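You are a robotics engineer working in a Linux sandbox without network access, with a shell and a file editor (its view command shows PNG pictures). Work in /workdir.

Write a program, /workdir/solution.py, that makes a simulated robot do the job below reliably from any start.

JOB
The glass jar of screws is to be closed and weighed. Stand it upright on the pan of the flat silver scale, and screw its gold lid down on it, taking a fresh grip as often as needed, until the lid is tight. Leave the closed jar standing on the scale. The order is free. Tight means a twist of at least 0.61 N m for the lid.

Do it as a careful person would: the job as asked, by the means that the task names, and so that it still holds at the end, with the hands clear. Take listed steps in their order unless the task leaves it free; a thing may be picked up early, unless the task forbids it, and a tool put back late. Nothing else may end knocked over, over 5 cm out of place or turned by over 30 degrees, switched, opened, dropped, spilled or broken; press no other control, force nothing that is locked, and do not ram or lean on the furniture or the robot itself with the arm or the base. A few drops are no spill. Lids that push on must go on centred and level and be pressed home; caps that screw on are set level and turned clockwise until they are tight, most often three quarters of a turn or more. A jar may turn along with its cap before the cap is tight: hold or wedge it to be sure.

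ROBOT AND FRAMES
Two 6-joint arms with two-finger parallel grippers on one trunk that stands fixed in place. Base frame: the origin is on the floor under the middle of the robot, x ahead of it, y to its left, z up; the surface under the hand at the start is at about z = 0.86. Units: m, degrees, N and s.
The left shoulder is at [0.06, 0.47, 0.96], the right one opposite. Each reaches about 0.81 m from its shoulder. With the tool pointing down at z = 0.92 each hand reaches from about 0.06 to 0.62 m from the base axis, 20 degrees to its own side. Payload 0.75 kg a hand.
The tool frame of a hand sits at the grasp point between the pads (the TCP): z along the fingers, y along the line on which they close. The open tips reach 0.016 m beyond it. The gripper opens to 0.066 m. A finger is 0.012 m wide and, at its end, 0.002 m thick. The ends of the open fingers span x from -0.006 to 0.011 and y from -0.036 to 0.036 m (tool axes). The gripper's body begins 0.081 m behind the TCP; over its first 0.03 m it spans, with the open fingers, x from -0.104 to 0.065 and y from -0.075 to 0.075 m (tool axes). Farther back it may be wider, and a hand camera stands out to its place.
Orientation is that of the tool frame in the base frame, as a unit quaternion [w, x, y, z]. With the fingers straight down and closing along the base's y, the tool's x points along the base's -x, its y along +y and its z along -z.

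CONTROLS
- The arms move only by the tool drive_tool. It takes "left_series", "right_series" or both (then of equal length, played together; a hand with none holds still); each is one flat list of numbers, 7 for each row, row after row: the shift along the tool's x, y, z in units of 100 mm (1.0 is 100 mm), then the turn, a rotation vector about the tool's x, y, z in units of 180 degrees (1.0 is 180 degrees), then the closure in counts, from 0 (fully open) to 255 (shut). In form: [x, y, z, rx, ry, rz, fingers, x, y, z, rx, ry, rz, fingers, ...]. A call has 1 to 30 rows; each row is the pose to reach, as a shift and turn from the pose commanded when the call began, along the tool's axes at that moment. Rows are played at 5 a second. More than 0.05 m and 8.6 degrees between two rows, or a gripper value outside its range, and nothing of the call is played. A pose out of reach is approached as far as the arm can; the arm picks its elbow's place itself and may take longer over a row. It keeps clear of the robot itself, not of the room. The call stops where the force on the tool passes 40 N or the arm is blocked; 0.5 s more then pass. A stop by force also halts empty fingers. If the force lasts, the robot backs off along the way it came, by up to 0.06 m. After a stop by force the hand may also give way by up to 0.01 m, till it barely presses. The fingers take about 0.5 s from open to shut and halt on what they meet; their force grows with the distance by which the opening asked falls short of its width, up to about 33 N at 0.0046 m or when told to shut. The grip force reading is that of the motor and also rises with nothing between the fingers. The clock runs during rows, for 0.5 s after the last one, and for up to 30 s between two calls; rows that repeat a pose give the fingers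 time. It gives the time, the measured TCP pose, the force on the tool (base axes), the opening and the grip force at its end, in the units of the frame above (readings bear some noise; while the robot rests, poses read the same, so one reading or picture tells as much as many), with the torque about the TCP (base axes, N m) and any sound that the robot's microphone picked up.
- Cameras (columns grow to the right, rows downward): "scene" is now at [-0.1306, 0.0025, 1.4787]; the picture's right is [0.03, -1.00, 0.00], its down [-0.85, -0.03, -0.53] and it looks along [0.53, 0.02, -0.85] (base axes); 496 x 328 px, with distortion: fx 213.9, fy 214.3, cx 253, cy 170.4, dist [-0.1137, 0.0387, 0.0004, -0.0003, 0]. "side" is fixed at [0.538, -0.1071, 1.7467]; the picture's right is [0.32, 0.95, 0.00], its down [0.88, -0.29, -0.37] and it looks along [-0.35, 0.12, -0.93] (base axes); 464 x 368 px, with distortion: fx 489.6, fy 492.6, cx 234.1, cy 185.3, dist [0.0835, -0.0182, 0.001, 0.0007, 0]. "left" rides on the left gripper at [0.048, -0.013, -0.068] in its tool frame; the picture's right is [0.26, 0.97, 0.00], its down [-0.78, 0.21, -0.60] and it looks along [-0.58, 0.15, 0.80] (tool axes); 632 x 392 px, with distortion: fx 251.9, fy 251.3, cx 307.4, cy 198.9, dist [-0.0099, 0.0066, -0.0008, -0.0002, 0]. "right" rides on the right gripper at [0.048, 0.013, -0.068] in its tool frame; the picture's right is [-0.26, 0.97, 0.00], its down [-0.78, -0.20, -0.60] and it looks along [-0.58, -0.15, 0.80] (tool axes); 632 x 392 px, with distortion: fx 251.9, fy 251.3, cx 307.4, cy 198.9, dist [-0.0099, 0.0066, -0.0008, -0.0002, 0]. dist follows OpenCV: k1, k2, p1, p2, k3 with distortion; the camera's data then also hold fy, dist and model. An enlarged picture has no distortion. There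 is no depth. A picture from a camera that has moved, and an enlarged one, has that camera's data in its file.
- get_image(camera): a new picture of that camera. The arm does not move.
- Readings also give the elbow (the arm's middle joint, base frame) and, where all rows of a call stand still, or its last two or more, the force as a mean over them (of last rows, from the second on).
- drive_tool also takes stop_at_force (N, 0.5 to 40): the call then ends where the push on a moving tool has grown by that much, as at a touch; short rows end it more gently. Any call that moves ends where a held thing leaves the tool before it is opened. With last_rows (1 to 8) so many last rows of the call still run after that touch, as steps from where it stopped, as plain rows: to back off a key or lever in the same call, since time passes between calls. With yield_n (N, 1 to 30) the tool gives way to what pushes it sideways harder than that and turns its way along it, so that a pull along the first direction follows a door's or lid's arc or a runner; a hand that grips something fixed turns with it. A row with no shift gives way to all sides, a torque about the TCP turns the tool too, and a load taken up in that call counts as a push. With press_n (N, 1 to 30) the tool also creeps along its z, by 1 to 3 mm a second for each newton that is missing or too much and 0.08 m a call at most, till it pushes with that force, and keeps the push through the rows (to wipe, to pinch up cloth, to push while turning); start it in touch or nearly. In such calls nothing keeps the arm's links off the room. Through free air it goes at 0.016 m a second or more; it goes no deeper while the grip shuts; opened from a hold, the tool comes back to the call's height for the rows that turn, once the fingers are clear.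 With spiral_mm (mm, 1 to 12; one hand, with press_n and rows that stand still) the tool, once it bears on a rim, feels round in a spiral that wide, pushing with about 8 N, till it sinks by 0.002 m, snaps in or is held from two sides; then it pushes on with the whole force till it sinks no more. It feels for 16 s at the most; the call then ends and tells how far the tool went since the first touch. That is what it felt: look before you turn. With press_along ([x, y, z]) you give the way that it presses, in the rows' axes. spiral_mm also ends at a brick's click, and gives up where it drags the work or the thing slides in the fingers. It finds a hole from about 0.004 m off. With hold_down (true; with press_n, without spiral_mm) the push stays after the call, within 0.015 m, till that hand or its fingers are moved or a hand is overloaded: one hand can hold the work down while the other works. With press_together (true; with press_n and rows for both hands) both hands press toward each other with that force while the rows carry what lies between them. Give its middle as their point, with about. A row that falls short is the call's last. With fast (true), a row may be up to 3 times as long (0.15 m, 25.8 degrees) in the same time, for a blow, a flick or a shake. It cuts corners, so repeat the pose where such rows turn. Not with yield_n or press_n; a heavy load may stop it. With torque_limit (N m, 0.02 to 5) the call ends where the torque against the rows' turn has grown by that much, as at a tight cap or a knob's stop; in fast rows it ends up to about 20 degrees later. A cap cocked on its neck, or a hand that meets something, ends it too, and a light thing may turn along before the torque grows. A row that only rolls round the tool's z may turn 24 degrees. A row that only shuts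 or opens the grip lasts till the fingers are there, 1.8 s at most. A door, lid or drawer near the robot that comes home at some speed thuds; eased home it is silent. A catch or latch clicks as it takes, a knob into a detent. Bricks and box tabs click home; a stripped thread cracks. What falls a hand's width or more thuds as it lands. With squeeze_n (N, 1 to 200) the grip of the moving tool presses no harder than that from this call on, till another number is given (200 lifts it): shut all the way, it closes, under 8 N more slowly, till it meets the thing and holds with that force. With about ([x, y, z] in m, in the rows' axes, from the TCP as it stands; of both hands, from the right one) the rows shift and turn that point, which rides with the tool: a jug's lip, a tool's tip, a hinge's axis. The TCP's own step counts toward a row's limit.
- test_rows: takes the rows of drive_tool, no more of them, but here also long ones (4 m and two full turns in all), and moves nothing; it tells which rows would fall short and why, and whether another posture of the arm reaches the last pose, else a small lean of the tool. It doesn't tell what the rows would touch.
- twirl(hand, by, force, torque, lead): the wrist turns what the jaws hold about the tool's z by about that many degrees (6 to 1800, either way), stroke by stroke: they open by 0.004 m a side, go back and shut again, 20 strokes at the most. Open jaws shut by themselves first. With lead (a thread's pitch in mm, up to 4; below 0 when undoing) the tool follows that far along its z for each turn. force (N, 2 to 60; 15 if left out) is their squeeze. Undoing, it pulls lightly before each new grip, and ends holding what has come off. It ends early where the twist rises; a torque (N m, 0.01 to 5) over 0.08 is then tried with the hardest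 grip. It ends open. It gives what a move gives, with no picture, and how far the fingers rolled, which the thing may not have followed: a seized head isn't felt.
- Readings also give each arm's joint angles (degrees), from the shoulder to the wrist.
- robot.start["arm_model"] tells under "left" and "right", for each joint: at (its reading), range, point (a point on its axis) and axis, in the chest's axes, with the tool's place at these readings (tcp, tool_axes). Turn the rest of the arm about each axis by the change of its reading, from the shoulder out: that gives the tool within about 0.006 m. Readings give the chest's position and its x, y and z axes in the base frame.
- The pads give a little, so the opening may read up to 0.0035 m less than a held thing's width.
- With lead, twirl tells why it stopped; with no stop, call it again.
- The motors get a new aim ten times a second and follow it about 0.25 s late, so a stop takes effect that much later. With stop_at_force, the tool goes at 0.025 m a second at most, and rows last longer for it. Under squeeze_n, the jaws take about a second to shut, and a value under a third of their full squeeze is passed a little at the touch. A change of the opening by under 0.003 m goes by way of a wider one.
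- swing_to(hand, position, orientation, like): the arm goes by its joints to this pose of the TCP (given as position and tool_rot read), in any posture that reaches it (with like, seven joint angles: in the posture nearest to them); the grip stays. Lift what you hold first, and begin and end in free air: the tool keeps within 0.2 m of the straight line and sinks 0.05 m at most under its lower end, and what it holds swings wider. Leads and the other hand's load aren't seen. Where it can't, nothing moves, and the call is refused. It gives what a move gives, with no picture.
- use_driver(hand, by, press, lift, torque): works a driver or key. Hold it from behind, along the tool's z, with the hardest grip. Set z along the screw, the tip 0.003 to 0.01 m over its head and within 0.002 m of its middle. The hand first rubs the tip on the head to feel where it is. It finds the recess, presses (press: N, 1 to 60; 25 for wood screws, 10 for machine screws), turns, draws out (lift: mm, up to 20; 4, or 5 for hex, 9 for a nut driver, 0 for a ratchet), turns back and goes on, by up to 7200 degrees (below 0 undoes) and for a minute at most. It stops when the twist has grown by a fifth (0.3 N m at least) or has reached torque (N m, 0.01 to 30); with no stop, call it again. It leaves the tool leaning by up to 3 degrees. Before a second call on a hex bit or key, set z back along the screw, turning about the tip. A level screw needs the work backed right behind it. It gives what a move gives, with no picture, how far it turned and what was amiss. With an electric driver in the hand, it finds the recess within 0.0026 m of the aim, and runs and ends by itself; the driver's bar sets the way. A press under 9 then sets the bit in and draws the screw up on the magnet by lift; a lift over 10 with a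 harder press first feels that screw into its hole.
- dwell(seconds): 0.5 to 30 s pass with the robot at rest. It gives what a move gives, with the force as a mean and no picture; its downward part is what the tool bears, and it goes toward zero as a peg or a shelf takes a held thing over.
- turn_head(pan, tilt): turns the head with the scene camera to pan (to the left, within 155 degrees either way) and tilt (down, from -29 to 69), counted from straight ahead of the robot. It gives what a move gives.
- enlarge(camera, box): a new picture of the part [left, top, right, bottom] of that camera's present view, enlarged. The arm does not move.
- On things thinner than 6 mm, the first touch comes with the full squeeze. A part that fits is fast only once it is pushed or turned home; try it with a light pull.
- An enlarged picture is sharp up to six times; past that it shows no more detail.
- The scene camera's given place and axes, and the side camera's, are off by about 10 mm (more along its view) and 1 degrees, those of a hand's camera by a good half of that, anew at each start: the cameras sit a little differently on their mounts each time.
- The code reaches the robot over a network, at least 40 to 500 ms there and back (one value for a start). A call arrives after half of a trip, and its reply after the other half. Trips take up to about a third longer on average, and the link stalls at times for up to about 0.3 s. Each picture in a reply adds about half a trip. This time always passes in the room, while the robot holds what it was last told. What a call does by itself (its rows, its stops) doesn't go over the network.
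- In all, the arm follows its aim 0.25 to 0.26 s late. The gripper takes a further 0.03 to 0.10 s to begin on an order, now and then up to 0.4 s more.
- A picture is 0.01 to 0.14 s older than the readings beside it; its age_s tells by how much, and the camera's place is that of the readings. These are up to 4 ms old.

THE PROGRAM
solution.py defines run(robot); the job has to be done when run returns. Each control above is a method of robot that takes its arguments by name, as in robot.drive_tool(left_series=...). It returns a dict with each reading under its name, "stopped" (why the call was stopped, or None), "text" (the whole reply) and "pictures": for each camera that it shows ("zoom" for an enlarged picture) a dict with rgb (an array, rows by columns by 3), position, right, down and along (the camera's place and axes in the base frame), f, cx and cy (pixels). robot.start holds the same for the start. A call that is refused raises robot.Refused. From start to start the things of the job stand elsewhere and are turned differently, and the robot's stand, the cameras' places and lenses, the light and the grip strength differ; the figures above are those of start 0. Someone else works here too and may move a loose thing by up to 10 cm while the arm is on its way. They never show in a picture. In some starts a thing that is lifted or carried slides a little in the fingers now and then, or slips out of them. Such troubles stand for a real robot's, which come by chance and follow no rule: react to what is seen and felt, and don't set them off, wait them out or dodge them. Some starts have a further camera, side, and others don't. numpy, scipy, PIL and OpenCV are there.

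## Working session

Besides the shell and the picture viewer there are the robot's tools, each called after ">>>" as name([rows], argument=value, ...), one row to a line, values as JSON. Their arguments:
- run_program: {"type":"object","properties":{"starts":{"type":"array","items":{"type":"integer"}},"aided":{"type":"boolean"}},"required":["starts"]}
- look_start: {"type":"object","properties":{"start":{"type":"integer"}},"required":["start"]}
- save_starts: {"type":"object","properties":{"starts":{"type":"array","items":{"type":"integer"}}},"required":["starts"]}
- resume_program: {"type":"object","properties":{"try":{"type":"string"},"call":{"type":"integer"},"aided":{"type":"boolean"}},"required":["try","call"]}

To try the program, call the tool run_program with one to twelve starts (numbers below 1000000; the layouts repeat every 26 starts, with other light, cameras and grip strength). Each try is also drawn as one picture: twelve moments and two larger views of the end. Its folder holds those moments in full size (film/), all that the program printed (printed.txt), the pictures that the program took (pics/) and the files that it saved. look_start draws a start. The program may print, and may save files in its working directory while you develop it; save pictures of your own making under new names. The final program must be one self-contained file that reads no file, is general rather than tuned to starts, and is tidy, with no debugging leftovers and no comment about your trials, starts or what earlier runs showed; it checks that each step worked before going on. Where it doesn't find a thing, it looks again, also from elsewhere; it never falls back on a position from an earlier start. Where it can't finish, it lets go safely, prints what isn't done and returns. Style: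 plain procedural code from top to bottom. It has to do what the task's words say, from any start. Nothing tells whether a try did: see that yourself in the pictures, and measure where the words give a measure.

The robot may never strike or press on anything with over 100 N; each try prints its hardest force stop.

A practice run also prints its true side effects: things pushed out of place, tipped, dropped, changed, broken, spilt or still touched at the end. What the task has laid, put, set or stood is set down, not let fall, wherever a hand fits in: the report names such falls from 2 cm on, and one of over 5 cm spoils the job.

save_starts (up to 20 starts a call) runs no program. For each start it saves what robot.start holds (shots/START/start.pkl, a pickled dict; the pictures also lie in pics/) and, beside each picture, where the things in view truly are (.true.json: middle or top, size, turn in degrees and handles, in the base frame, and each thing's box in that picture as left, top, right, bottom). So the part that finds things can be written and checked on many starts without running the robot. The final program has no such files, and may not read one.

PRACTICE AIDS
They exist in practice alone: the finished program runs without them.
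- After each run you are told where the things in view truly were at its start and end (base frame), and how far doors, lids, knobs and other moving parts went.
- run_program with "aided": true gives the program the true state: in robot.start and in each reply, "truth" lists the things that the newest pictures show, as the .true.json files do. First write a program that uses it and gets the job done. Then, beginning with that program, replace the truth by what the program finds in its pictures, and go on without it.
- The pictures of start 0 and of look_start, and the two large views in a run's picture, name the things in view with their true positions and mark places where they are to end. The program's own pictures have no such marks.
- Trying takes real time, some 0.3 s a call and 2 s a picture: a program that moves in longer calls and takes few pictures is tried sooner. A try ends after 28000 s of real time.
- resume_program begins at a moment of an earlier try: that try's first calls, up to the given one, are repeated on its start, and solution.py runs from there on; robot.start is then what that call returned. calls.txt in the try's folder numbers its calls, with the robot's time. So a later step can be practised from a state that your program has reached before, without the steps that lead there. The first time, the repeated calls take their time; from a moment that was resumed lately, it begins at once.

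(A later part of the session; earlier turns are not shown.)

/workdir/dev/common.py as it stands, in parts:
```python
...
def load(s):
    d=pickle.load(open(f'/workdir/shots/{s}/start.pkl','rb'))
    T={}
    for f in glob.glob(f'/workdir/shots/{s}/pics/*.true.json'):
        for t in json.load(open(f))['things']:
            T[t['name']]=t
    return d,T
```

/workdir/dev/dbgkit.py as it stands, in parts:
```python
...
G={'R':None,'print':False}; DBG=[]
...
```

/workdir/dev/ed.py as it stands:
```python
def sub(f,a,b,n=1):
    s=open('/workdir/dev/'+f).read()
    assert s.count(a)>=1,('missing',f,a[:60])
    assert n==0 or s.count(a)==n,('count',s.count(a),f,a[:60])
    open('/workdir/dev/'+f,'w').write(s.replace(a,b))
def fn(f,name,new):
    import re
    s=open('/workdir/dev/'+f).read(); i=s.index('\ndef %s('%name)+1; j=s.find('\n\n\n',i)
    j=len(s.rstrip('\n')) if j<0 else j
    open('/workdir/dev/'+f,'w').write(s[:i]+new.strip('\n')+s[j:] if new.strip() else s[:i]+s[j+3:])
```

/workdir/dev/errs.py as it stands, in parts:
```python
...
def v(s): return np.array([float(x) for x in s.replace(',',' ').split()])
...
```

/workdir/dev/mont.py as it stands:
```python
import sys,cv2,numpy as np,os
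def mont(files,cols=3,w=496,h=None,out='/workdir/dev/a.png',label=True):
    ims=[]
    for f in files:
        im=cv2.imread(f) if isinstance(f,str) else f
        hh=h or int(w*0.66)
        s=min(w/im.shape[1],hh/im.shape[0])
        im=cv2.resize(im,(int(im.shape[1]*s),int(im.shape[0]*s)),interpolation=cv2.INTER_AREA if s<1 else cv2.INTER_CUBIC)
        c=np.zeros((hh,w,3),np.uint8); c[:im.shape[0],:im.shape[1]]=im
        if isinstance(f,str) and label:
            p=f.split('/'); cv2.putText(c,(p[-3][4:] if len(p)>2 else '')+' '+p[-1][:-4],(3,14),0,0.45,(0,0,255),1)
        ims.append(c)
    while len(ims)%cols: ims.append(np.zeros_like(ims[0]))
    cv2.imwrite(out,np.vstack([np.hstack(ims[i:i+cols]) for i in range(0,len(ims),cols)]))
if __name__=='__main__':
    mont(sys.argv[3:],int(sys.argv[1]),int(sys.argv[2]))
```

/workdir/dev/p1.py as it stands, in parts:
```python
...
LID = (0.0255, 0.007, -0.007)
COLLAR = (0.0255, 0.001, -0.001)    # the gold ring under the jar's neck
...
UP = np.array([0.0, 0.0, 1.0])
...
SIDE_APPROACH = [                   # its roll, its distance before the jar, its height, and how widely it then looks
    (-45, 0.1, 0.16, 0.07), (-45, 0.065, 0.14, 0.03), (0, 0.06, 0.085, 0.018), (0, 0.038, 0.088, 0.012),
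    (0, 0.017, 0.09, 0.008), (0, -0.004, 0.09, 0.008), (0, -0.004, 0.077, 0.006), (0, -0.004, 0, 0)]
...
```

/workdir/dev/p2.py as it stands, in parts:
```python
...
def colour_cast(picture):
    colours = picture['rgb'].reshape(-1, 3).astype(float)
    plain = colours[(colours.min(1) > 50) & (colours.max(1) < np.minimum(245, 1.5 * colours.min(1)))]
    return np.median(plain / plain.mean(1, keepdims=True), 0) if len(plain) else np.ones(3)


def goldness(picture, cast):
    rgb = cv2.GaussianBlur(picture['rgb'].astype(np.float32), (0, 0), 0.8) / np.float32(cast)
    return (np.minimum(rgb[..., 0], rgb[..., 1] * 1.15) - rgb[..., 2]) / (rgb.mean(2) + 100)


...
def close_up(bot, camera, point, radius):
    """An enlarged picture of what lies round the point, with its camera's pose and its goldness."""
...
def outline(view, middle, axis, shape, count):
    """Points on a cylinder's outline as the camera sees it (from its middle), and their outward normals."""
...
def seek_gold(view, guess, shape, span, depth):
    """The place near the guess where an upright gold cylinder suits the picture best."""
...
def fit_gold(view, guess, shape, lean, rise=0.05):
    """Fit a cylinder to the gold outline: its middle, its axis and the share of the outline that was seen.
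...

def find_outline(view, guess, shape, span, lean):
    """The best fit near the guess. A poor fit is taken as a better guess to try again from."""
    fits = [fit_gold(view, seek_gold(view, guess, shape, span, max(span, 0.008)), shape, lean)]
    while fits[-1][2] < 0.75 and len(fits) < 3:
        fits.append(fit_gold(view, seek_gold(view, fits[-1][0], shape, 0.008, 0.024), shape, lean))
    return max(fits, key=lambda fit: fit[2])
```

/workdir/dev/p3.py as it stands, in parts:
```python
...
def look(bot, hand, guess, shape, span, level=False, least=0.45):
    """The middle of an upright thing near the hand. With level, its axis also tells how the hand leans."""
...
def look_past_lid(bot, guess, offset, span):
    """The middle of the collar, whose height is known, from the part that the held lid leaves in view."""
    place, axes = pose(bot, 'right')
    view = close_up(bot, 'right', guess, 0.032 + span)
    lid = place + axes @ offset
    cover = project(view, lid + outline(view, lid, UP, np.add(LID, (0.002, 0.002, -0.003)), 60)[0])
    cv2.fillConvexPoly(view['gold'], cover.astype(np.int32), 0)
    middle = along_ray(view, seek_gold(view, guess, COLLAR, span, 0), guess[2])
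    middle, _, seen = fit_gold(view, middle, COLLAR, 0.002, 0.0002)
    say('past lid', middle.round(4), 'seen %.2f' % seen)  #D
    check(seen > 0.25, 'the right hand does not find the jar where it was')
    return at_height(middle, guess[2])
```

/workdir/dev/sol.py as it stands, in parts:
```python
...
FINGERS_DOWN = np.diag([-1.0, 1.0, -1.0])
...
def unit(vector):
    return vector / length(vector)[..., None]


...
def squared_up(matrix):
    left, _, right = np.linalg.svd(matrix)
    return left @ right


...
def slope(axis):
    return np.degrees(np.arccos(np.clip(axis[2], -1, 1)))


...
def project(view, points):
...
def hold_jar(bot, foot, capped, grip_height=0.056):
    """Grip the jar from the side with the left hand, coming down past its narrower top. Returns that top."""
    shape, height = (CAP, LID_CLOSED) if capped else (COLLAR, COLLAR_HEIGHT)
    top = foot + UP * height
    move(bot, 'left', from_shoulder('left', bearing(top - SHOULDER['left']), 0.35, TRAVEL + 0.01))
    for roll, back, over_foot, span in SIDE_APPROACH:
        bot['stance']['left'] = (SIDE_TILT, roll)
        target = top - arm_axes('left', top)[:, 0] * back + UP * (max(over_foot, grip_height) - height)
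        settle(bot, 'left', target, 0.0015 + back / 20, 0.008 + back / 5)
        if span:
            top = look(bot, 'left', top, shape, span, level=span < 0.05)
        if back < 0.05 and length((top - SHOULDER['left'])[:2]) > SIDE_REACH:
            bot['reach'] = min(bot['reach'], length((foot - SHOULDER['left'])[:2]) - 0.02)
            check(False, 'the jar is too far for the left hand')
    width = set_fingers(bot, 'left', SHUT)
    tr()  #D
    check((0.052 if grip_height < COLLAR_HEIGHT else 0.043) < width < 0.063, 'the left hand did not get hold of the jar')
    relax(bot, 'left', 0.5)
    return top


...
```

```bash
cd /workdir/dev && cat p5.py; cat mk.py ed.py brief.sh pic.py
```

```text
# ---------------------------------------------------------------- the job

def stroke_spin(jar):
    """The right wrist's spin at which a quarter turn begins that keeps the two grippers apart."""
    facing = bearing(jar - SHOULDER['right']) - bearing(jar - SHOULDER['left'])
    return min(facing - 45, 75)


def find_top(bot, scene):
    """Look at the jar from above with the empty right hand, which also shows how that hand leans."""
    shape, height = (CAP, LID_CLOSED) if scene['capped'] else (COLLAR, COLLAR_HEIGHT)
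    bot['stance']['right'] = (0, stroke_spin(scene['jar']))
    move(bot, 'right', scene['jar'] + UP * (RIM_HEIGHT + 0.07))
    top = look(bot, 'right', scene['jar'] + UP * height, shape, 0.05)
    for span in (0.015, 0.008):
        settle(bot, 'right', top + UP * (RIM_HEIGHT - height + 0.025), 0.002)
        top = look(bot, 'right', top, shape, span, level=not scene['capped'])
    move(bot, 'right', scene['jar'] + UP * (RIM_HEIGHT + 0.07))
    return top


def put_lid_on(bot, scene):
    """Fetch the lid, take hold of the jar, and set the lid level on its neck. Returns the collar's middle."""
    collar = find_top(bot, scene)
    lid = scene['lid'] + UP * LID_LYING
    spin = stroke_spin(collar)
    if length(scene['jar'] - scene['lid']) < 0.13:
        spin = (bearing(lid - SHOULDER['right']) - bearing(scene['jar'] - lid) + 180) % 360 - 180
    take_from_above(bot, lid, LID, np.clip(spin, -150, 150))
    move(bot, 'right', at_height(pose(bot, 'right')[0], TRAVEL + 0.01), 0.02)

    bot['stance']['right'] = (0, stroke_spin(collar))
    move(bot, 'right', at_height(collar - 0.14 * arm_axes('right', collar)[:, 1], TRAVEL + 0.01), 0.025)
    hold_jar(bot, scene['jar'], False)

    aside = 0.026 * (arm_axes('right', collar) @ yawed(-stroke_spin(collar)))[:, 0]
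    move(bot, 'right', at_height(pose(bot, 'right')[0], collar[2] + 0.115))
    settle(bot, 'right', collar + aside + UP * 0.115, 0.004, 0.025)
    offset, _ = look_at_held_lid(bot, PADS)
    collar = look_past_lid(bot, collar, offset, 0.03)
    settle(bot, 'right', collar + 0.8 * aside + UP * (0.035 + offset[2]), 0.002)
    offset, axis = look_at_held_lid(bot, offset)
    check(slope(axis) < 8, 'the lid hangs askew in the fingers')
    collar = look_past_lid(bot, collar, offset, 0.01)
    on_rim = RIM_HEIGHT - COLLAR_HEIGHT + LID_LYING
    for gap in (0.009, 0.003):
        settle(bot, 'right', collar + UP * (on_rim + gap) - pose(bot, 'right')[1] @ offset, 0.0008)
    for options in ({'press_n': 4}, {'press_n': 8, 'spiral_mm': 5}):
        drive(bot, 'right', np.zeros((12, 6)), **options)
        say('press', options, extra())  #D
        place, axes = pose(bot, 'right')
        lid = look(bot, 'right', place + axes @ offset, CAP, 0.006, least=0.25)
        tr(); say('   over collar', ((place + axes @ offset - collar) * 1000).round(1), ((lid - collar) * 1000).round(1))  #D
        if lid[2] - collar[2] < on_rim - 0.005:
            break
    check(0.007 < lid[2] - collar[2] < on_rim - 0.003, 'the lid does not sit on the neck')
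    bot['put down at']['right'] = None
    relax(bot, 'right')
    return lid


def wrist_spin(bot):
    return bot['reply']['right_joint angles'][-1]


def twist(bot):
    return bot['reply']['right_ft_torque'][2]


def grip_lid_afresh(bot, lid, spin):
    """Let go of the lid on the jar, turn the wrist back to the spin, and close on the lid's middle again."""
    if bot['closure']['right'] != OPEN:
        relax(bot, 'right')
        set_fingers(bot, 'right', OPEN)
    bot['stance']['right'] = (0, spin)
    move(bot, 'right', lid + UP * PADS[2], 0.012)
    lid = look(bot, 'right', lid, CAP, 0.008)
    settle(bot, 'right', lid - pose(bot, 'right')[1] @ PADS, 0.0008)
    check(0.045 < set_fingers(bot, 'right', SHUT) < 0.054, 'the right hand did not get hold of the lid')
    return lid


def screw_down(bot, lid):
    """Turn the gripped lid clockwise, a quarter turn per grip, until the twist says that it is tight."""
    first = stroke_spin(lid)
    bears, most = False, 0
    for _ in range(14):
        if not bears:
            angles = np.linspace(0, first + 90 - wrist_spin(bot), 16)[1:]
            drive(bot, 'right', np.outer(np.radians(angles), np.r_[0, 0, 0, UP]), press_n=3, torque_limit=0.25)
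            bears = bool(bot['reply']['stopped']) or twist(bot) > 0.3
            say('stroke', wrist_spin(bot), 'M', twist(bot), bot['reply']['left_ft_torque'][2], opening(bot, 'left'), opening(bot, 'right'), pose(bot, 'right')[0], (bot['reply']['stopped'] or '')[:80])  #D
        while bears and wrist_spin(bot) < first + 88 and most < TWIST_WANTED:
            before = wrist_spin(bot)
            drive(bot, 'right', np.tile(np.r_[0, 0, 0, UP * np.radians(4)], (3, 1)))
            say('  tighten', wrist_spin(bot), 'M', twist(bot), bot['reply']['left_ft_torque'][2], opening(bot, 'left'), opening(bot, 'right'), (bot['reply']['stopped'] or '')[:80])  #D
            if opening(bot, 'right') < 0.044 or wrist_spin(bot) < before + 0.2:
                break
            most = max(most, twist(bot))
        tr()  #D
        check(opening(bot, 'left') > 0.05, 'the jar has left the hand')
        if most >= TWIST_ENOUGH:
            return
        lid = grip_lid_afresh(bot, lid, first)
    check(False, 'the lid turns without getting tight')


def close_jar(bot, scene):
    if scene['capped']:
        hold_jar(bot, scene['jar'], True)
        lid = find_top(bot, scene)
        lid = grip_lid_afresh(bot, lid, stroke_spin(lid))
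    else:
        lid = put_lid_on(bot, scene)
    screw_down(bot, lid)


def pan_middle(scale):
    return scale[0] + scale[1] @ PAN


def way_to_pan(scale, jar):
    """Stops that lead to the pan over the side of the scale, away from its button.

    They lie so close that the fingers are still round a jar that slips on the way from one to the next.
    """
    corners = [jar, pan_middle(scale)]
    if off_scale(scale, jar) > 0:
        sideways = scale[1][:, 1]
        corners.insert(1, corners[1] + sideways * np.clip((jar - corners[1]) @ sideways, -0.115, 0.115))
    return [jar] + [place for start, end in zip(corners, corners[1:])
                    for place in np.linspace(start, end, 2 + int(length(end - start) / 0.02))[1:]]


def look_at_held_jar(bot, grip):
    """The top of the jar in the left hand, once it has come to rest there."""
    for _ in range(3):
        check(opening(bot, 'left') > 0.04, 'the jar has left the hand')
        place, axes = pose(bot, 'left')
        expected = place + axes @ grip['offset']
        top = look(bot, 'left', expected, CAP, 0.04, least=0.25)
        grip['offset'] = axes.T @ (top - place)
        if length(top - expected) < 0.006:
            break
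        bot['reply'] = bot['robot'].dwell(seconds=1.5)
    return top


def carry(bot, grip, scale, foot):
    """Bring the held jar to hang low over the foot, making up for any sliding in the fingers."""
    outside = off_scale(scale, foot)
    standing = at_height(foot, BENCH + SCALE_HEIGHT * (outside < 0)) + grip['foot to top']
    rise = 0.016 + SCALE_HEIGHT * (0 <= outside and min(outside - 0.04, camera_margin(scale, foot)) < 0.025)
    for _ in range(5):
        move(bot, 'left', standing + UP * rise - pose(bot, 'left')[1] @ grip['offset'], 0.012)
        top = look_at_held_jar(bot, grip)
        say('   carry', ((top - standing) * 1000).round(1), opening(bot, 'left')); tr(1)  #D
        if off_scale(scale, top - grip['foot to top']) * np.sign(outside) > 0.038:
            bot['put down at']['left'] = pose(bot, 'left')[0] + UP * (standing - top)
            check(length(grip['offset'] - grip['first offset']) < 0.013, 'the jar has slipped in the fingers')
        if top[2] > standing[2] + rise - 0.006:
            return
    check(False, 'the jar does not come up')


def find_scale_again(bot, scale):
    """The scale where it is now. While the arm hides its display, it counts as unmoved."""
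    found = find_scale(close_up(bot, 'scene', scale[0], 0.2), scale[0])
    return found if found and length(found[0] - scale[0]) < 0.13 and found[1][:, 0] @ scale[1][:, 0] > 0.85 else scale


def stand_on_scale(bot, scene):
    """Carry the closed jar to the pan in short legs and set it down there."""
    foot, scale = scene['jar'], scene['scale']
    by_body = foot[2] > BENCH or camera_margin(scale, foot) > 0
    top = hold_jar(bot, foot, True) if by_body else hold_jar(bot, foot, True, LID_CLOSED)
    place, axes = pose(bot, 'left')
    grip = {'foot to top': top - foot, 'offset': axes.T @ (top - place), 'first offset': axes.T @ (top - place)}
    bot['put down at']['left'] = place
    for _ in range(4):
        scale = find_scale_again(bot, scale)
        if length((foot - pan_middle(scale))[:2]) < 0.02:
            break
        for foot in way_to_pan(scale, foot):
            carry(bot, grip, scale, foot)
    set_down(bot, 'left', bot['put down at']['left'])


def get_ready(robot):
    """Gather the robot's state, find out just how the hand cameras sit, and take the arms out of the view."""
    start = robot.start
    bot = {'robot': robot, 'reply': start, 'model': start['arm_model'], 'pictures': dict(start['pictures']),
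           'cast': {camera: colour_cast(picture) for camera, picture in start['pictures'].items()},
           'stance': {'left': (SIDE_TILT, 0), 'right': (0, 0)}, 'closure': dict.fromkeys(SHOULDER, OPEN),
           'lean': dict.fromkeys(SHOULDER, np.eye(3)), 'command': dict.fromkeys(SHOULDER),
           'put down at': dict.fromkeys(SHOULDER), 'reach': SIDE_REACH - 0.02}
    bot['mount'] = {hand: camera_mount(start['pictures'][hand], hand, opening(bot, hand)) for hand in SHOULDER}
    move(bot, 'right', rest_place('right'))
    place = rest_place('left')
    axes = arm_axes('left', place) @ turn([0, -np.radians(SIDE_TILT), 0]) @ FINGERS_DOWN
    bot['reply'] = robot.swing_to(hand='left', position=place.tolist(), like=[20, -15, 0, 147, 0, -30, 0],
                                  orientation=np.roll(Rotation.from_matrix(axes).as_quat(), 1).tolist())
    return bot


def run(robot):
    bot = get_ready(robot)
    tight, troubles = False, 0
    for _ in range(20):
        try:
            withdraw_both(bot)
            if troubles > 6:
                break
            scene = survey(bot)
            tight = tight and scene['capped']
            jar, scale = scene['jar'], scene['scale']
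            if tight and length((jar - pan_middle(scale))[:2]) < 0.03:
                print('The closed jar stands on the scale.')
                return
            if tight and length((jar - SHOULDER['left'])[:2]) < bot['reach'] + 0.012:
                stand_on_scale(bot, scene)
            elif working_margin(scene, 'jar', jar) < 0.005:
                bring_nearer(bot, scene, 'jar')
            elif not scene['capped'] and working_margin(scene, 'lid', scene['lid']) < 0:
                bring_nearer(bot, scene, 'lid')
            else:
                close_jar(bot, scene)
                tight = True
        except (RuntimeError, robot.Refused) as trouble:
            troubles += 1
            say('TROUBLE', trouble); tr()  #D
            print('Trouble:', trouble)
    print('Not done:', 'the jar is not on the scale.' if tight else 'the lid is not tight and the jar is not on the scale.')
import sys,glob
src=''.join(open(f).read() for f in sorted(glob.glob('/workdir/dev/p[0-9].py')))
dev="import sys; sys.path.insert(0,'/workdir/dev')\nfrom dbgkit import say,tr,dbg,keep,wrap,extra,rec\n"+src
open('/workdir/dev/sol.py','w').write(dev)
if sys.argv[1:]==['final']:
    open('/workdir/solution.py','w').write(''.join(l for l in src.splitlines(True) if not l.rstrip().endswith('#D')))
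elif sys.argv[1:]==['dev']:
    open('/workdir/solution.py','w').write(dev+"\nrun=wrap(run)\n")
def sub(f,a,b,n=1):
    s=open('/workdir/dev/'+f).read()
    assert s.count(a)>=1,('missing',f,a[:60])
    assert n==0 or s.count(a)==n,('count',s.count(a),f,a[:60])
    open('/workdir/dev/'+f,'w').write(s.replace(a,b))
def fn(f,name,new):
    import re
    s=open('/workdir/dev/'+f).read(); i=s.index('\ndef %s('%name)+1; j=s.find('\n\n\n',i)
    j=len(s.rstrip('\n')) if j<0 else j
    open('/workdir/dev/'+f,'w').write(s[:i]+new.strip('\n')+s[j:] if new.strip() else s[:i]+s[j+3:])
#!/bin/bash
# usage: brief.sh RUNPREFIX PATTERN
for d in /workdir/runs/$1*; do grep -E "$2" $d/out.txt | sed -E "s/ +/ /g; s|^|${d##*start}: |" | cut -c1-${3:-150}; done
import sys,pickle,cv2
from mont import mont
ims=[]
for a in sys.argv[3:]:
    run,idx=a.split(':'); L=pickle.load(open('/workdir/runs/%s/log.pkl'%run,'rb'))
    if idx=='T': idx=','.join(l.split()[0] for l in open('/workdir/runs/%s/out.txt'%run) if 'TROUBLE' in l)
    for i in idx.split(','):
        P=L[int(i)][2]['pictures']
        if P:
            im=list(P.values())[0]['rgb'][:,:,::-1].copy(); cv2.putText(im,run[9:]+':'+i,(5,30),0,1,(0,0,255),2); ims.append(im)
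mont(ims,int(sys.argv[1]),int(sys.argv[2]))
```

```bash
cd /workdir/dev && cat dbgkit.py errs.py; ./brief.sh 018_start13 'look l|TROUBLE|found|truth|place for' | head -40;  ./brief.sh 018_start43 'look l|TROUBLE' | head -16; python3 pic.py 4 400 018_start13:T 018_start43:T
```

```text
import numpy as np, cv2, pickle, re, traceback
np.set_printoptions(precision=4,suppress=True,linewidth=200)
G={'R':None,'print':False}; DBG=[]
def say(*a,v=0):
    R=G['R']; pre='' if R is None else '%d %.0fs'%(len(R.log)-1,R.now['clock'])
    if G['print']:
        if v<G['print']: print(*a)
        return
    for fn in ['all.txt']+([] if v else ['out.txt']):
        with open(fn,'a') as f: print(pre,*a,file=f)
def tr(v=0):
    R=G['R']
    if R and R.T: say('      T',*['%s %s y%s t%s z%s'%(n[-3:],R.T[n]['centre'],R.T[n]['yaw'],R.T[n]['tilt'],R.T[n]['foot_top_z']) for n in ['screw jar','lid'] if n in R.T],v=v)
def extra():
    return [l[:150] for l in G['R'].now['text'].split('\n') if not re.match(r'(left_|right_|chest|head|clock|\w+ joints allow)',l)]
def dbg(view,u,ok,txt="",S=200):
    m=(u.max(0)+u.min(0))/2; k=S/(np.ptp(u,axis=0).max()*1.45); M=np.array([[k,0,S/2-k*m[0]],[0,k,S/2-k*m[1]]])
    im=cv2.warpAffine(np.ascontiguousarray(view['rgb'][:,:,::-1]),M,(S,S),flags=cv2.INTER_CUBIC)
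    for a,o in zip(u,ok): cv2.circle(im,tuple(np.round((M[:,:2]@a+M[:,2])*16).astype(int).tolist()),9,(255,0,0) if o else (0,0,255),-1,cv2.LINE_AA,4)
    cv2.putText(im,str(len(G['R'].log)-1 if G['R'] else len(DBG))+' '+txt,(2,14),0,.5,(0,0,255)); DBG.append(im)
LOOKS=[]
def rec(view,hand,guess,shape,span):
    R=G['R']
    if R: LOOKS.append(dict(i=len(R.log)-1,position=view['position'],axes=view['axes'],hand=hand,guess=guess,shape=shape,span=span))
def keep(n,im): cv2.imwrite('%s_%s.png'%(n,len(G['R'].log)-1 if G['R'] else 0),np.clip(im,0,255).astype(np.uint8))
def sheet(out,cols=9):
    ims=list(DBG)
    if not ims: return
    while len(ims)%cols: ims.append(ims[0]*0)
    cv2.imwrite(out,np.vstack([np.hstack(ims[i:i+cols]) for i in range(0,len(ims),cols)]))
class Log:
    def __init__(s,robot):
        s.r=robot; s.start=robot.start; s.Refused=robot.Refused; s.log=[('start',{},robot.start)]; s.now=dict(robot.start); s.T={}; s._t(robot.start); G['R']=s
    def _t(s,r):
        for t in r.get('truth',[]) or []: s.T[t['name']]=t
    def __getattr__(s,n):
        def f(**k):
            r=getattr(s.r,n)(**k); s.log.append((n,k,r)); s._t(r)
            if 'clock' in r: s.now=r
            return r
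        return f
def wrap(run):
    def f(robot):
        R=Log(robot)
        try: run(R)
        except Exception: say(traceback.format_exc()); raise
        finally: pickle.dump(LOOKS,open('looks.pkl','wb')); pickle.dump(R.log,open('log.pkl','wb')); sheet('dbg.png')
    return f
import re,glob,sys,numpy as np
np.set_printoptions(precision=0,suppress=True,linewidth=200)
def v(s): return np.array([float(x) for x in s.replace(',',' ').split()])
seen=set()
for f in sorted(sum([glob.glob('/workdir/runs/%s*/out.txt'%p) for p in sys.argv[1:]],[]))[::-1]:
    st=f.split('start')[1].split('/')[0]
    if st in seen: continue
    seen.add(st); T=None; out={'l':[],'r':[]}
    for l in open(f):
        m=re.search(r'T jar \[([^\]]*)\]',l)
        if m: T=v(m[1])+[0,0,.031]
        m=re.search(r'look (\w) \[([^\]]*)\] \[([^\]]*)\] seen (\S+)',l)
        if m and T is not None and len(out[m[1]])<(4 if m[1]=='l' else 2):
            S=np.array([.06,.47 if m[1]=='l' else -.47]); o=(T[:2]-S)/np.linalg.norm(T[:2]-S); A=np.array([[o[0],o[1],0],[-o[1],o[0],0],[0,0,1]])
            e=A@(v(m[2])-T)*1000; a=A[:2,:2]@v(m[3])
            out[m[1]].append('%4.0f%4.0f%4.0f (%3.0f%4.0f)'%(*e,*a))
    print('%3s'%st,' |'.join(out['l']),' R',out['r'][-1:] and out['r'][-1])
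13: 10 12s found scene open jar [ 0.408 -0.037 0.86 ] 1.0
13: 10 12s found scene lid [ 0.286 -0.058 0.86 ] 0.98
13: 14 12s found scene open jar [ 0.408 -0.036 0.86 ] 0.99
13: 14 12s found scene lid [ 0.286 -0.058 0.86 ] 0.98
13: 14 12s place for jar [ 0.4 -0.14 0.86] margin 0.042 room 0.107
13: 28 42s TROUBLE the right arm stopped: stopped in row 12 (right hand): the held thing left the tool; the commanded pose is now the measured one
13: 41 57s found scene open jar [ 0.404 -0.104 0.86 ] 0.98
13: 41 57s found scene lid [ 0.286 -0.058 0.86 ] 0.99
13: 45 57s found scene open jar [ 0.404 -0.104 0.86 ] 0.99
13: 45 57s found scene lid [ 0.286 -0.058 0.86 ] 0.98
13: 75 116s look l [ 0.4323 -0.1698 0.9848] [0.7 2. ] seen 0.40 rel [ 79.4 -152.7 -34.8]
13: 75 116s TROUBLE the left hand does not find the jar where it was
13: 99 162s found scene open jar [ 0.404 -0.104 0.86 ] 0.99
13: 99 162s found scene lid [ 0.287 -0.058 0.86 ] 0.98
13: 103 162s found scene open jar [ 0.404 -0.104 0.86 ] 0.98
13: 103 162s found scene lid [ 0.287 -0.058 0.86 ] 0.97
13: 130 217s look l [ 0.4535 -0.2013 0.9811] [2.2 3.9] seen 0.42 rel [ 100.5 -182.9 -41. ]
13: 130 217s TROUBLE the left hand does not find the jar where it was
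13: 154 262s found scene open jar [ 0.404 -0.104 0.86 ] 0.98
13: 154 262s found scene lid [ 0.287 -0.058 0.86 ] 1.0
13: 158 262s found scene open jar [ 0.404 -0.104 0.86 ] 0.98
13: 158 262s found scene lid [ 0.287 -0.058 0.86 ] 0.99
13: 181 309s look l [ 0.4464 -0.1962 0.982 ] [-2.8 7. ] seen 0.43 rel [ 96.7 -177.8 -42. ]
13: 181 309s TROUBLE the left hand does not find the jar where it was
13: 206 356s found scene open jar [ 0.404 -0.104 0.86 ] 0.98
13: 206 356s found scene lid [ 0.288 -0.056 0.86 ] 0.98
13: 210 356s found scene open jar [ 0.404 -0.104 0.86 ] 0.99
13: 210 356s found scene lid [ 0.288 -0.056 0.86 ] 0.98
13: 233 404s look l [ 0.4292 -0.1688 0.9847] [0.1 1.2] seen 0.36 rel [ 79. -149.7 -34.3]
13: 233 404s TROUBLE the left hand does not find the jar where it was
13: 258 450s found scene open jar [ 0.404 -0.104 0.86 ] 0.99
13: 258 450s found scene lid [ 0.288 -0.057 0.86 ] 0.99
13: 262 450s found scene open jar [ 0.404 -0.104 0.86 ] 0.99
13: 262 450s found scene lid [ 0.288 -0.057 0.86 ] 0.96
13: 288 504s look l [ 0.4506 -0.2 0.9796] [1.8 3.5] seen 0.40 rel [ 99.7 -181.8 -39.1]
13: 288 504s TROUBLE the left hand does not find the jar where it was
13: 313 551s found scene open jar [ 0.404 -0.104 0.86 ] 0.98
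13: 313 551s found scene lid [ 0.291 -0.053 0.86 ] 0.99
13: 317 551s found scene open jar [ 0.404 -0.104 0.86 ] 0.99
13: 317 551s found scene lid [ 0.291 -0.053 0.86 ] 0.98
43: 86 125s look l [ 0.4216 -0.1531 0.9924] [-1.5 -2.5] seen 0.43 rel [ 86.6 -125.8 -30.6]
43: 86 125s TROUBLE the left hand does not find the jar where it was
43: 138 215s look l [ 0.43 -0.1622 0.9883] [-0.3 -1.7] seen 0.41 rel [ 96.2 -139.3 -32. ]
43: 138 215s TROUBLE the left hand does not find the jar where it was
43: 194 309s look l [ 0.3906 -0.1357 0.948 ] [4.1 3.6] seen 1.00 rel [ 58.2 -111.6 -73.1]
43: 196 311s look l [ 0.3868 -0.1344 0.9463] [4.3 3.8] seen 1.00 rel [ 26.9 -55.3 -66. ]
43: 198 315s look l [ 0.3936 -0.1337 0.9471] [-1. 0.6] seen 0.91 rel [ 29.6 -55.9 -6.7]
43: 200 317s look l [ 0.3908 -0.1308 0.9461] [-0. 0.1] seen 0.92 rel [ 17.3 -30.4 -11.4]
43: 202 318s look l [ 0.3904 -0.1312 0.946 ] [0.1 0. ] seen 0.89 rel [ 8.2 -15.8 -11.7]
43: 204 320s look l [ 0.3888 -0.1302 0.946 ] [-0.1 0.2] seen 0.91 rel [ -3.5 5.6 -13. ]
43: 208 326s look l [ 0.3884 -0.1295 0.9463] [-0.2 0.7] seen 0.82 rel [-1.5 3.6 0. ]
43: 279 455s look l [ 0.3957 -0.1259 0.9549] [ 0.5 -1.6] seen 0.92 rel [ 61.4 -102. -63.4]
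43: 281 457s look l [ 0.3918 -0.1253 0.9557] [-0.2 -0.8] seen 0.98 rel [ 26.8 -56.1 -49.2]
43: 283 460s look l [ 0.3918 -0.1252 0.9568] [ 0.7 -0.2] seen 0.84 rel [ 29. -51.3 5. ]
43: 285 462s look l [ 0.3905 -0.126 0.9571] [ 0.2 -0.5] seen 0.86 rel [ 16.6 -34.9 1.9]
43: 287 464s look l [ 0.3896 -0.1267 0.9574] [ 0.2 -0.2] seen 0.84 rel [ 8.1 -15.1 0.4]
```

View /workdir/dev/a.png

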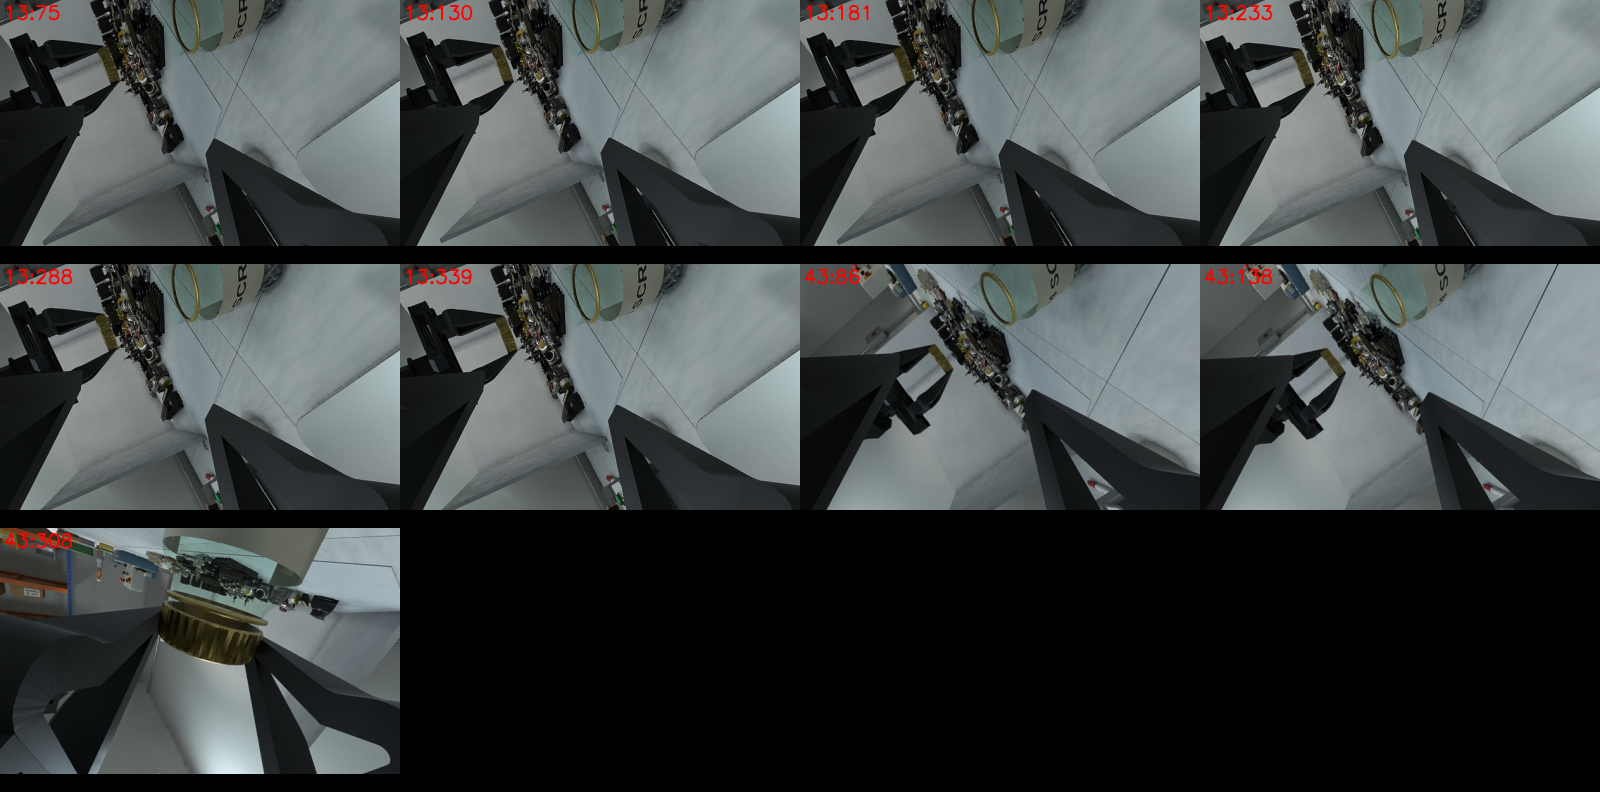

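```bash
cd /workdir/dev && cat > t2.py <<'E'
from sol import *
ax=squared_up([[0.256, -0.7756, -0.577], [0.9667, 0.2053, 0.153], [0, -0.5969, 0.8023]]); pl=np.array([0.0475,-0.0126,-0.0678])
for roll in (-90,-70,-45,0,45,70,90):
  for back,h in ((0.1,0.16),(0.1,0.14),(0.065,0.14),(0.065,0.125)):
    A=Rotation.from_euler('YXZ',[-75,0,-roll],degrees=True).as_matrix()@FINGERS_DOWN
    p=np.array([-back,0,h]); v=dict(position=p+A@pl,axes=A@ax,cx=307,cy=199,f=252)
    c=np.array([0,0,0.077]); l=(c-v['position'])@v['axes']; d=c-v['position']
    print(roll,back,h,project(v,c).round(),np.degrees(np.arctan(l[:2]/l[2])).round(),'elev',round(90-slope(unit(-d))),'cam',v['position'].round(3))
E
python3 t2.py; ./brief.sh 018_start39 'look l' | head -5; python3 errs.py 018 017 016 015
```

```text
-90 0.1 0.16 [378. 118.] [ 16. -18.] elev 34 cam [-0.162 -0.048  0.19 ]
-90 0.1 0.14 [354. 113.] [ 11. -19.] elev 29 cam [-0.162 -0.048  0.17 ]
-90 0.065 0.14 [377. 135.] [ 15. -14.] elev 34 cam [-0.127 -0.048  0.17 ]
-90 0.065 0.125 [355. 131.] [ 11. -15.] elev 30 cam [-0.127 -0.048  0.155]
-70 0.1 0.16 [385.  91.] [ 17. -23.] elev 29 cam [-0.167 -0.049  0.173]
-70 0.1 0.14 [358.  95.] [ 11. -22.] elev 24 cam [-0.167 -0.049  0.153]
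-70 0.065 0.14 [383. 109.] [ 17. -20.] elev 29 cam [-0.132 -0.049  0.153]
-70 0.065 0.125 [359. 114.] [ 12. -19.] elev 24 cam [-0.132 -0.049  0.138]
-45 0.1 0.16 [380.  54.] [ 16. -30.] elev 23 cam [-0.172 -0.042  0.154]
-45 0.1 0.14 [354.  72.] [ 10. -27.] elev 18 cam [-0.172 -0.042  0.134]
-45 0.065 0.14 [379.  75.] [ 16. -26.] elev 22 cam [-0.137 -0.042  0.134]
-45 0.065 0.125 [355.  91.] [ 11. -23.] elev 16 cam [-0.137 -0.042  0.119]
0 0.1 0.16 [331.   4.] [  5. -38.] elev 17 cam [-0.178 -0.013  0.132]
0 0.1 0.14 [322.  43.] [  3. -32.] elev 11 cam [-0.178 -0.013  0.112]
0 0.065 0.14 [330.  28.] [  5. -34.] elev 14 cam [-0.143 -0.013  0.112]
0 0.065 0.125 [322.  62.] [  3. -28.] elev 8 cam [-0.143 -0.013  0.097]
45 0.1 0.16 [261.  16.] [-10. -36.] elev 18 cam [-0.176  0.025  0.136]
45 0.1 0.14 [279.  50.] [ -6. -31.] elev 12 cam [-0.176  0.025  0.116]
45 0.065 0.14 [262.  39.] [-10. -32.] elev 15 cam [-0.141  0.025  0.116]
45 0.065 0.125 [278.  69.] [ -7. -27.] elev 10 cam [-0.141  0.025  0.101]
70 0.1 0.16 [237.  47.] [-16. -31.] elev 22 cam [-0.173  0.04   0.15 ]
70 0.1 0.14 [262.  68.] [-10. -27.] elev 17 cam [-0.173  0.04   0.13 ]
70 0.065 0.14 [238.  69.] [-15. -27.] elev 20 cam [-0.138  0.04   0.13 ]
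70 0.065 0.125 [261.  87.] [-10. -24.] elev 15 cam [-0.138  0.04   0.115]
90 0.1 0.16 [229.  77.] [-17. -26.] elev 27 cam [-0.169  0.048  0.165]
90 0.1 0.14 [257.  86.] [-11. -24.] elev 21 cam [-0.169  0.048  0.145]
90 0.065 0.14 [231.  96.] [-17. -22.] elev 26 cam [-0.134  0.048  0.145]
90 0.065 0.125 [255. 105.] [-12. -20.] elev 21 cam [-0.134  0.048  0.13 ]
39: 75 113s look l [ 0.4451 -0.2174 0.9819] [1. 2.6] seen 0.40 rel [ 104.4 -152.8 -32.6]
39: 126 205s look l [ 0.445 -0.2152 0.988 ] [2.2 3.2] seen 0.41 rel [ 104.4 -150.8 -35.4]
39: 175 292s look l [ 0.4409 -0.2143 0.9863] [1.6 3.2] seen 0.41 rel [ 104.6 -150.8 -32.6]
39: 228 385s look l [ 0.4456 -0.216 0.9848] [1.2 3.1] seen 0.41 rel [ 104.7 -152.1 -33.6]
39: 278 473s look l [ 0.4416 -0.2153 0.9861] [1.2 3.2] seen 0.41 rel [ 103.9 -148.7 -32.3]
 44    5  11  -1 (  0  -1) |   2  10  -1 (  1  -1) |   4   8   2 ( -1  -1) |   3   8   1 (  0   0)  R    2   3  -1 ( -0  -1)
 43   36  21  55 (  1  -3) |  48  24  51 (  1  -1) |   6   2  11 ( -1   5) |   3  -1   9 ( -1   6)  R    4   8   3 ( -1  -5)
 39   89  12  45 ( -2   2) |  87  13  51 ( -2   3) |  84  10  49 ( -2   3) |  88  13  48 ( -2   3)  R   -1  -1   1 (  2  -1)
 35    3  10 -15 (  3  -5) |   3   7 -16 (  3  -5) |   7   1  -9 ( -1  -0) |   6   1 -10 (  0   0)  R    0  -6  -2 (  2   3)
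 29    1  10  -8 (  2   4) |   1  11  -5 (  2   4) |   5  14  -2 ( -1  -0) |   1  12  -2 ( -0  -0)  R    2   5  -2 ( -2  -2)
 13   52 -20  48 ( -1   2) |  90 -19  44 ( -2   4) |  82 -22  45 ( -7   1) |  50 -22  48 ( -1   1)  R   -1  -1   0 (  2  -2)
  9    2   7 -15 (  3  -5) |   3   6 -14 (  3  -5) |   8   0  -8 ( -1  -0) |   7   1 -10 ( -0   0)  R    0  -6  -3 (  2   3)
  6    2   6  -5 (  2   1) |   2   8  -3 (  2   1) |   5  11   1 ( -2  -1) |   3  10  -0 ( -0  -0)  R   -1  -5  -5 (  3   1)
 17    8  -2   9 ( -2   4) |   6  -0   9 ( -2   5) |   2   4  10 ( -2   0) |   1   5   9 (  0   0)  R    4   9   2 ( -1  -4)
  7   27   0  11 ( -1  -2) |  16   0   8 ( -1  -1) |   6  -1   6 ( -0  -0) |   1  -1   5 ( -1   0)  R    9   7  -1 ( -2   1)
  4   40 -37   4 (  1  -2) |  11 -25   3 ( -0  -2) |  10 -27   2 (  0  -0) |   4 -22   2 ( -1  -0)  R    0  -2  -1 (  0   0)
 21   23  -8  -1 (  1  -1) |   8  -4  -0 (  0  -1) |   6  -4  -0 ( -0   0) |   4  -3   0 ( -0  -0)  R   -1  -1  -1 (  1  -2)
 18   35  13   5 ( -1  -2) |  10   7   2 ( -0  -2) |   5   7   2 ( -0   0) |   1   7   1 ( -1   0)  R    2   3  -1 (  0  -1)
  8   12  -1  11 ( -1  -2) |  10  -2   8 ( -1  -2) |   1  -3   6 ( -1  -0) |   2  -3   6 ( -0   0)  R    4   4  -0 ( -3  -1)
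 25   26  14  15 ( -2   3) |   7   5  11 ( -2   3) |   1   4  10 ( -1   0) |   2   5  10 (  0   0)  R   -0  -4  -1 (  1   0)
 23   19   5  -5 (  1   1) |   5   3  -3 (  1   1) |   3   3  -2 ( -0  -0) |   4   3  -2 (  0   0)  R    5   3  -1 ( -2   0)
 22    9  15   1 (  0   2) |   2  11   1 ( -0   2) |   1  10   2 ( -0   0) |   3  12   2 (  0   0)  R    3  -4  -2 ( -0   3)
 20   14  -6  -4 (  1  -1) |   7  -3  -2 (  1  -2) |   5  -2  -1 ( -0  -0) |   5  -2  -1 (  0  -0)  R   -2   3  -1 ( -1  -3)
 19   20  17  24 ( -2   2) |  15   8  17 (  1   3) |   7   9  14 ( -1   0) |   2   7  16 ( -3  -1)  R    7  -4  -4 (  0   5)
 14   16  -1   6 ( -1   1) |   4  -4   3 ( -1   1) |   2  -4   2 ( -0  -0) |   3  -4   2 (  0  -0)  R    1   1  -0 ( -1  -2)
 12   34   7  -8 (  3  -4) |   5   6  -6 (  2  -4) |   4   5  -5 ( -0   0) |   3   5  -5 ( -0  -0)  R    1  -2  -1 ( -1   0)
 11   29   9  -8 (  2  -3) |   4   7  -6 (  1  -3) |   6   7  -5 (  0  -0) |   6   7  -5 ( -0   0)  R    1  -3  -1 ( -1  -0)
```

```bash
cd /workdir/dev && cat > e6.py <<'E'
from ed import *
fn('p2.py','find_outline','''
def without(view, middle, shape):
    """The view with no gold where it shows this cylinder."""
    cover = project(view, middle + outline(view, middle, UP, shape, 60)[0])
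    return dict(view, gold=cv2.fillConvexPoly(view['gold'].copy(), cover.astype(np.int32), 0))


def find_outline(view, guess, shape, span, lean):
    """The best fit near the guess. A poor fit is tried again from where it ended, and then passed over."""
    fits = []
    while len(fits) < 6 and not (fits and fits[-1][2] > 0.75):
        if len(fits) == 3:
            view = without(view, fits[0][0], np.add(shape, (0.004, 0.008, -0.008)))
        search = (fits[-1][0], shape, 0.008, 0.024) if len(fits) % 3 else (guess, shape, span, max(span, 0.008))
        fits.append(fit_gold(view, seek_gold(view, *search), shape, lean))
    return max(fits, key=lambda fit: fit[2])
''')
sub('p3.py','''    view = close_up(bot, 'right', guess, 0.032 + span)
    lid = place + axes @ offset
    cover = project(view, lid + outline(view, lid, UP, np.add(LID, (0.002, 0.002, -0.003)), 60)[0])
    cv2.fillConvexPoly(view['gold'], cover.astype(np.int32), 0)
''','''    view = without(close_up(bot, 'right', guess, 0.032 + span), place + axes @ offset, np.add(LID, (0.002, 0.002, -0.003)))
''')
sub('p1.py','(-45, 0.1, 0.16, 0.07), (-45, 0.065, 0.14, 0.03), (0, 0.06, 0.085, 0.018)','(-85, 0.1, 0.145, 0.07), (-85, 0.065, 0.12, 0.03), (0, 0.06, 0.085, 0.018)')
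sub('p4.py',"top = look(bot, 'left', top, shape, span, level=span < 0.05)","top = look(bot, 'left', top, shape, span, level=span < 0.05, least=0.65 if roll else 0.45)")
E
python3 e6.py; python3 mk.py dev; cat > relook.py <<'E'
import sys,pickle,glob,time
from sol import *
import dbgkit; dbgkit.G['print']=1
for d in sorted(glob.glob('/workdir/runs/%s*'%sys.argv[1])):
    L=pickle.load(open(d+'/log.pkl','rb')); K=pickle.load(open(d+'/looks.pkl','rb'))
    for k in K:
        if not eval(sys.argv[2]): continue
        p=L[k['i']][2]['pictures']['zoom']; v=dict(p,gold=goldness(p,colour_cast(L[0][2]['pictures'][k['hand']])),position=k['position'],axes=k['axes'])
        t=time.process_time(); m,a,s=find_outline(v,k['guess'],k['shape'],k['span'],0.1 if k['shape']==COLLAR or k['hand']=='left' else 0.004)
        print(d[-7:],k['i'],((m-k['guess'])*1000).round(),np.degrees(a[:2]).round(1),'%.2f'%s,'%.1fs'%(time.process_time()-t))
E
python3 relook.py 018 "k['hand']=='left' and k['span']>0.06"; cat moved.py; ./brief.sh 018 'tighten' 70 | awk -F: '{a[$1]=$0} END{for(k in a) print a[k]}'; ./brief.sh 018 'fingers left 255' 70
```

```text
start13 75 [-15.  -3. -39.] [-4.9 -6.7] 0.42 0.5s
start13 130 [ 50. -97.  44.] [2.2 3.9] 0.42 0.4s
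start13 181 [ 43. -92.  45.] [-2.8  7. ] 0.43 0.4s
start13 233 [-27.   6. -29.] [-2.7 -7.7] 0.41 0.4s
start13 288 [-28.   8. -28.] [-3.9 -8.8] 0.44 0.4s
start13 339 [-31.  11. -26.] [-3.3 -9.1] 0.42 0.4s
start29 41 [14. -7. -8.] [ 4.1 -0.3] 1.00 0.2s
start29 133 [21. -5. -8.] [ 1.4 -1.2] 0.96 0.1s
start35 75 [ 14.  18. -15.] [-3.7 -4.8] 0.98 0.1s
start35 168 [  7.  12. -15.] [ 1.1 -1.4] 0.92 0.1s
start35 222 [  9.  13. -14.] [-0.3 -1.1] 1.00 0.1s
start39 75 [-12. -11.  -7.] [-9.8 -5.3] 0.69 0.4s
start39 126 [ 59. -61.  51.] [2.2 3.2] 0.41 0.5s
start39 175 [ 55. -60.  49.] [1.6 3.2] 0.41 0.4s
start39 228 [-13.  -8.  -5.] [-9.5 -5.7] 0.67 0.4s
start39 278 [ 56. -61.  49.] [1.2 3.2] 0.41 0.3s
start39 332 [ 56. -60.  50.] [1.4 3.4] 0.42 0.4s
start39 382 [ -7. -13. -10.] [-10.5  -5.1] 0.67 0.4s
start43 86 [  8. -24.  11.] [4.2 3.8] 1.00 0.4s
start43 138 [  8. -24.  11.] [4.1 3.7] 1.00 0.3s
start43 194 [  8. -24.  11.] [4.1 3.6] 1.00 0.1s
start43 279 [ 13. -16.   5.] [ 0.5 -1.6] 0.92 0.1s
start43 330 [ 13. -15.   6.] [ 0.4 -0.9] 0.91 0.1s
start44 106 [ 15. -16.  -1.] [-0.7 -0.8] 1.00 0.1s
start44 200 [ 27. -15.  -3.] [ 0.5 -0.2] 0.99 0.1s
import pickle,glob,sys,numpy as np
for f in sorted(sum([glob.glob('/workdir/runs/%s*/log.pkl'%p) for p in sys.argv[1:]],[])):
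    L=pickle.load(open(f,'rb')); last={}; shut=-1; ev=[]
    for i,(n,k,r) in enumerate(L):
        if min(r.get('left_gripper_width',1),r.get('right_gripper_width',1))<0.063: shut=i
        for t in r.get('truth',[]) or []:
            c=np.array(t.get('centre',[0,0,0])); nm=t['name']
            if nm in('screw jar','lid','kitchen scale'):
                if nm in last and np.linalg.norm(c-last[nm][1])>0.004 and (last[nm][0]>shut or nm=='kitchen scale'): ev.append((nm,last[nm][0],i,(c-last[nm][1]).round(3).tolist()))
                last[nm]=(i,c)
    if ev: print(f.split('/')[3],ev)
29: 107 171s tighten 155.7 M 0.95 -0.73 0.0545 0.0494 
35: 142 233s tighten 156.5 M 0.93 -0.73 0.0552 0.0487 
43: 253 413s tighten 151.4 M 0.84 -0.71 0.0551 0.0486 
44: 174 256s tighten 65.3 M 1.02 -0.84 0.0554 0.049 
29: 61 90s fingers left 255 0.0559 33.4 
29: 151 238s fingers left 255 0.0557 33.0 
35: 96 137s fingers left 255 0.0555 32.7 
35: 187 303s fingers left 255 0.0555 33.1 
35: 241 376s fingers left 255 0.0564 32.8 
43: 210 330s fingers left 255 0.0553 32.7 
43: 293 471s fingers left 255 0.056 32.8 
43: 344 535s fingers left 255 0.056 33.2 
44: 121 156s fingers left 255 0.0554 33.2 
44: 219 329s fingers left 255 0.0554 32.9 
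```

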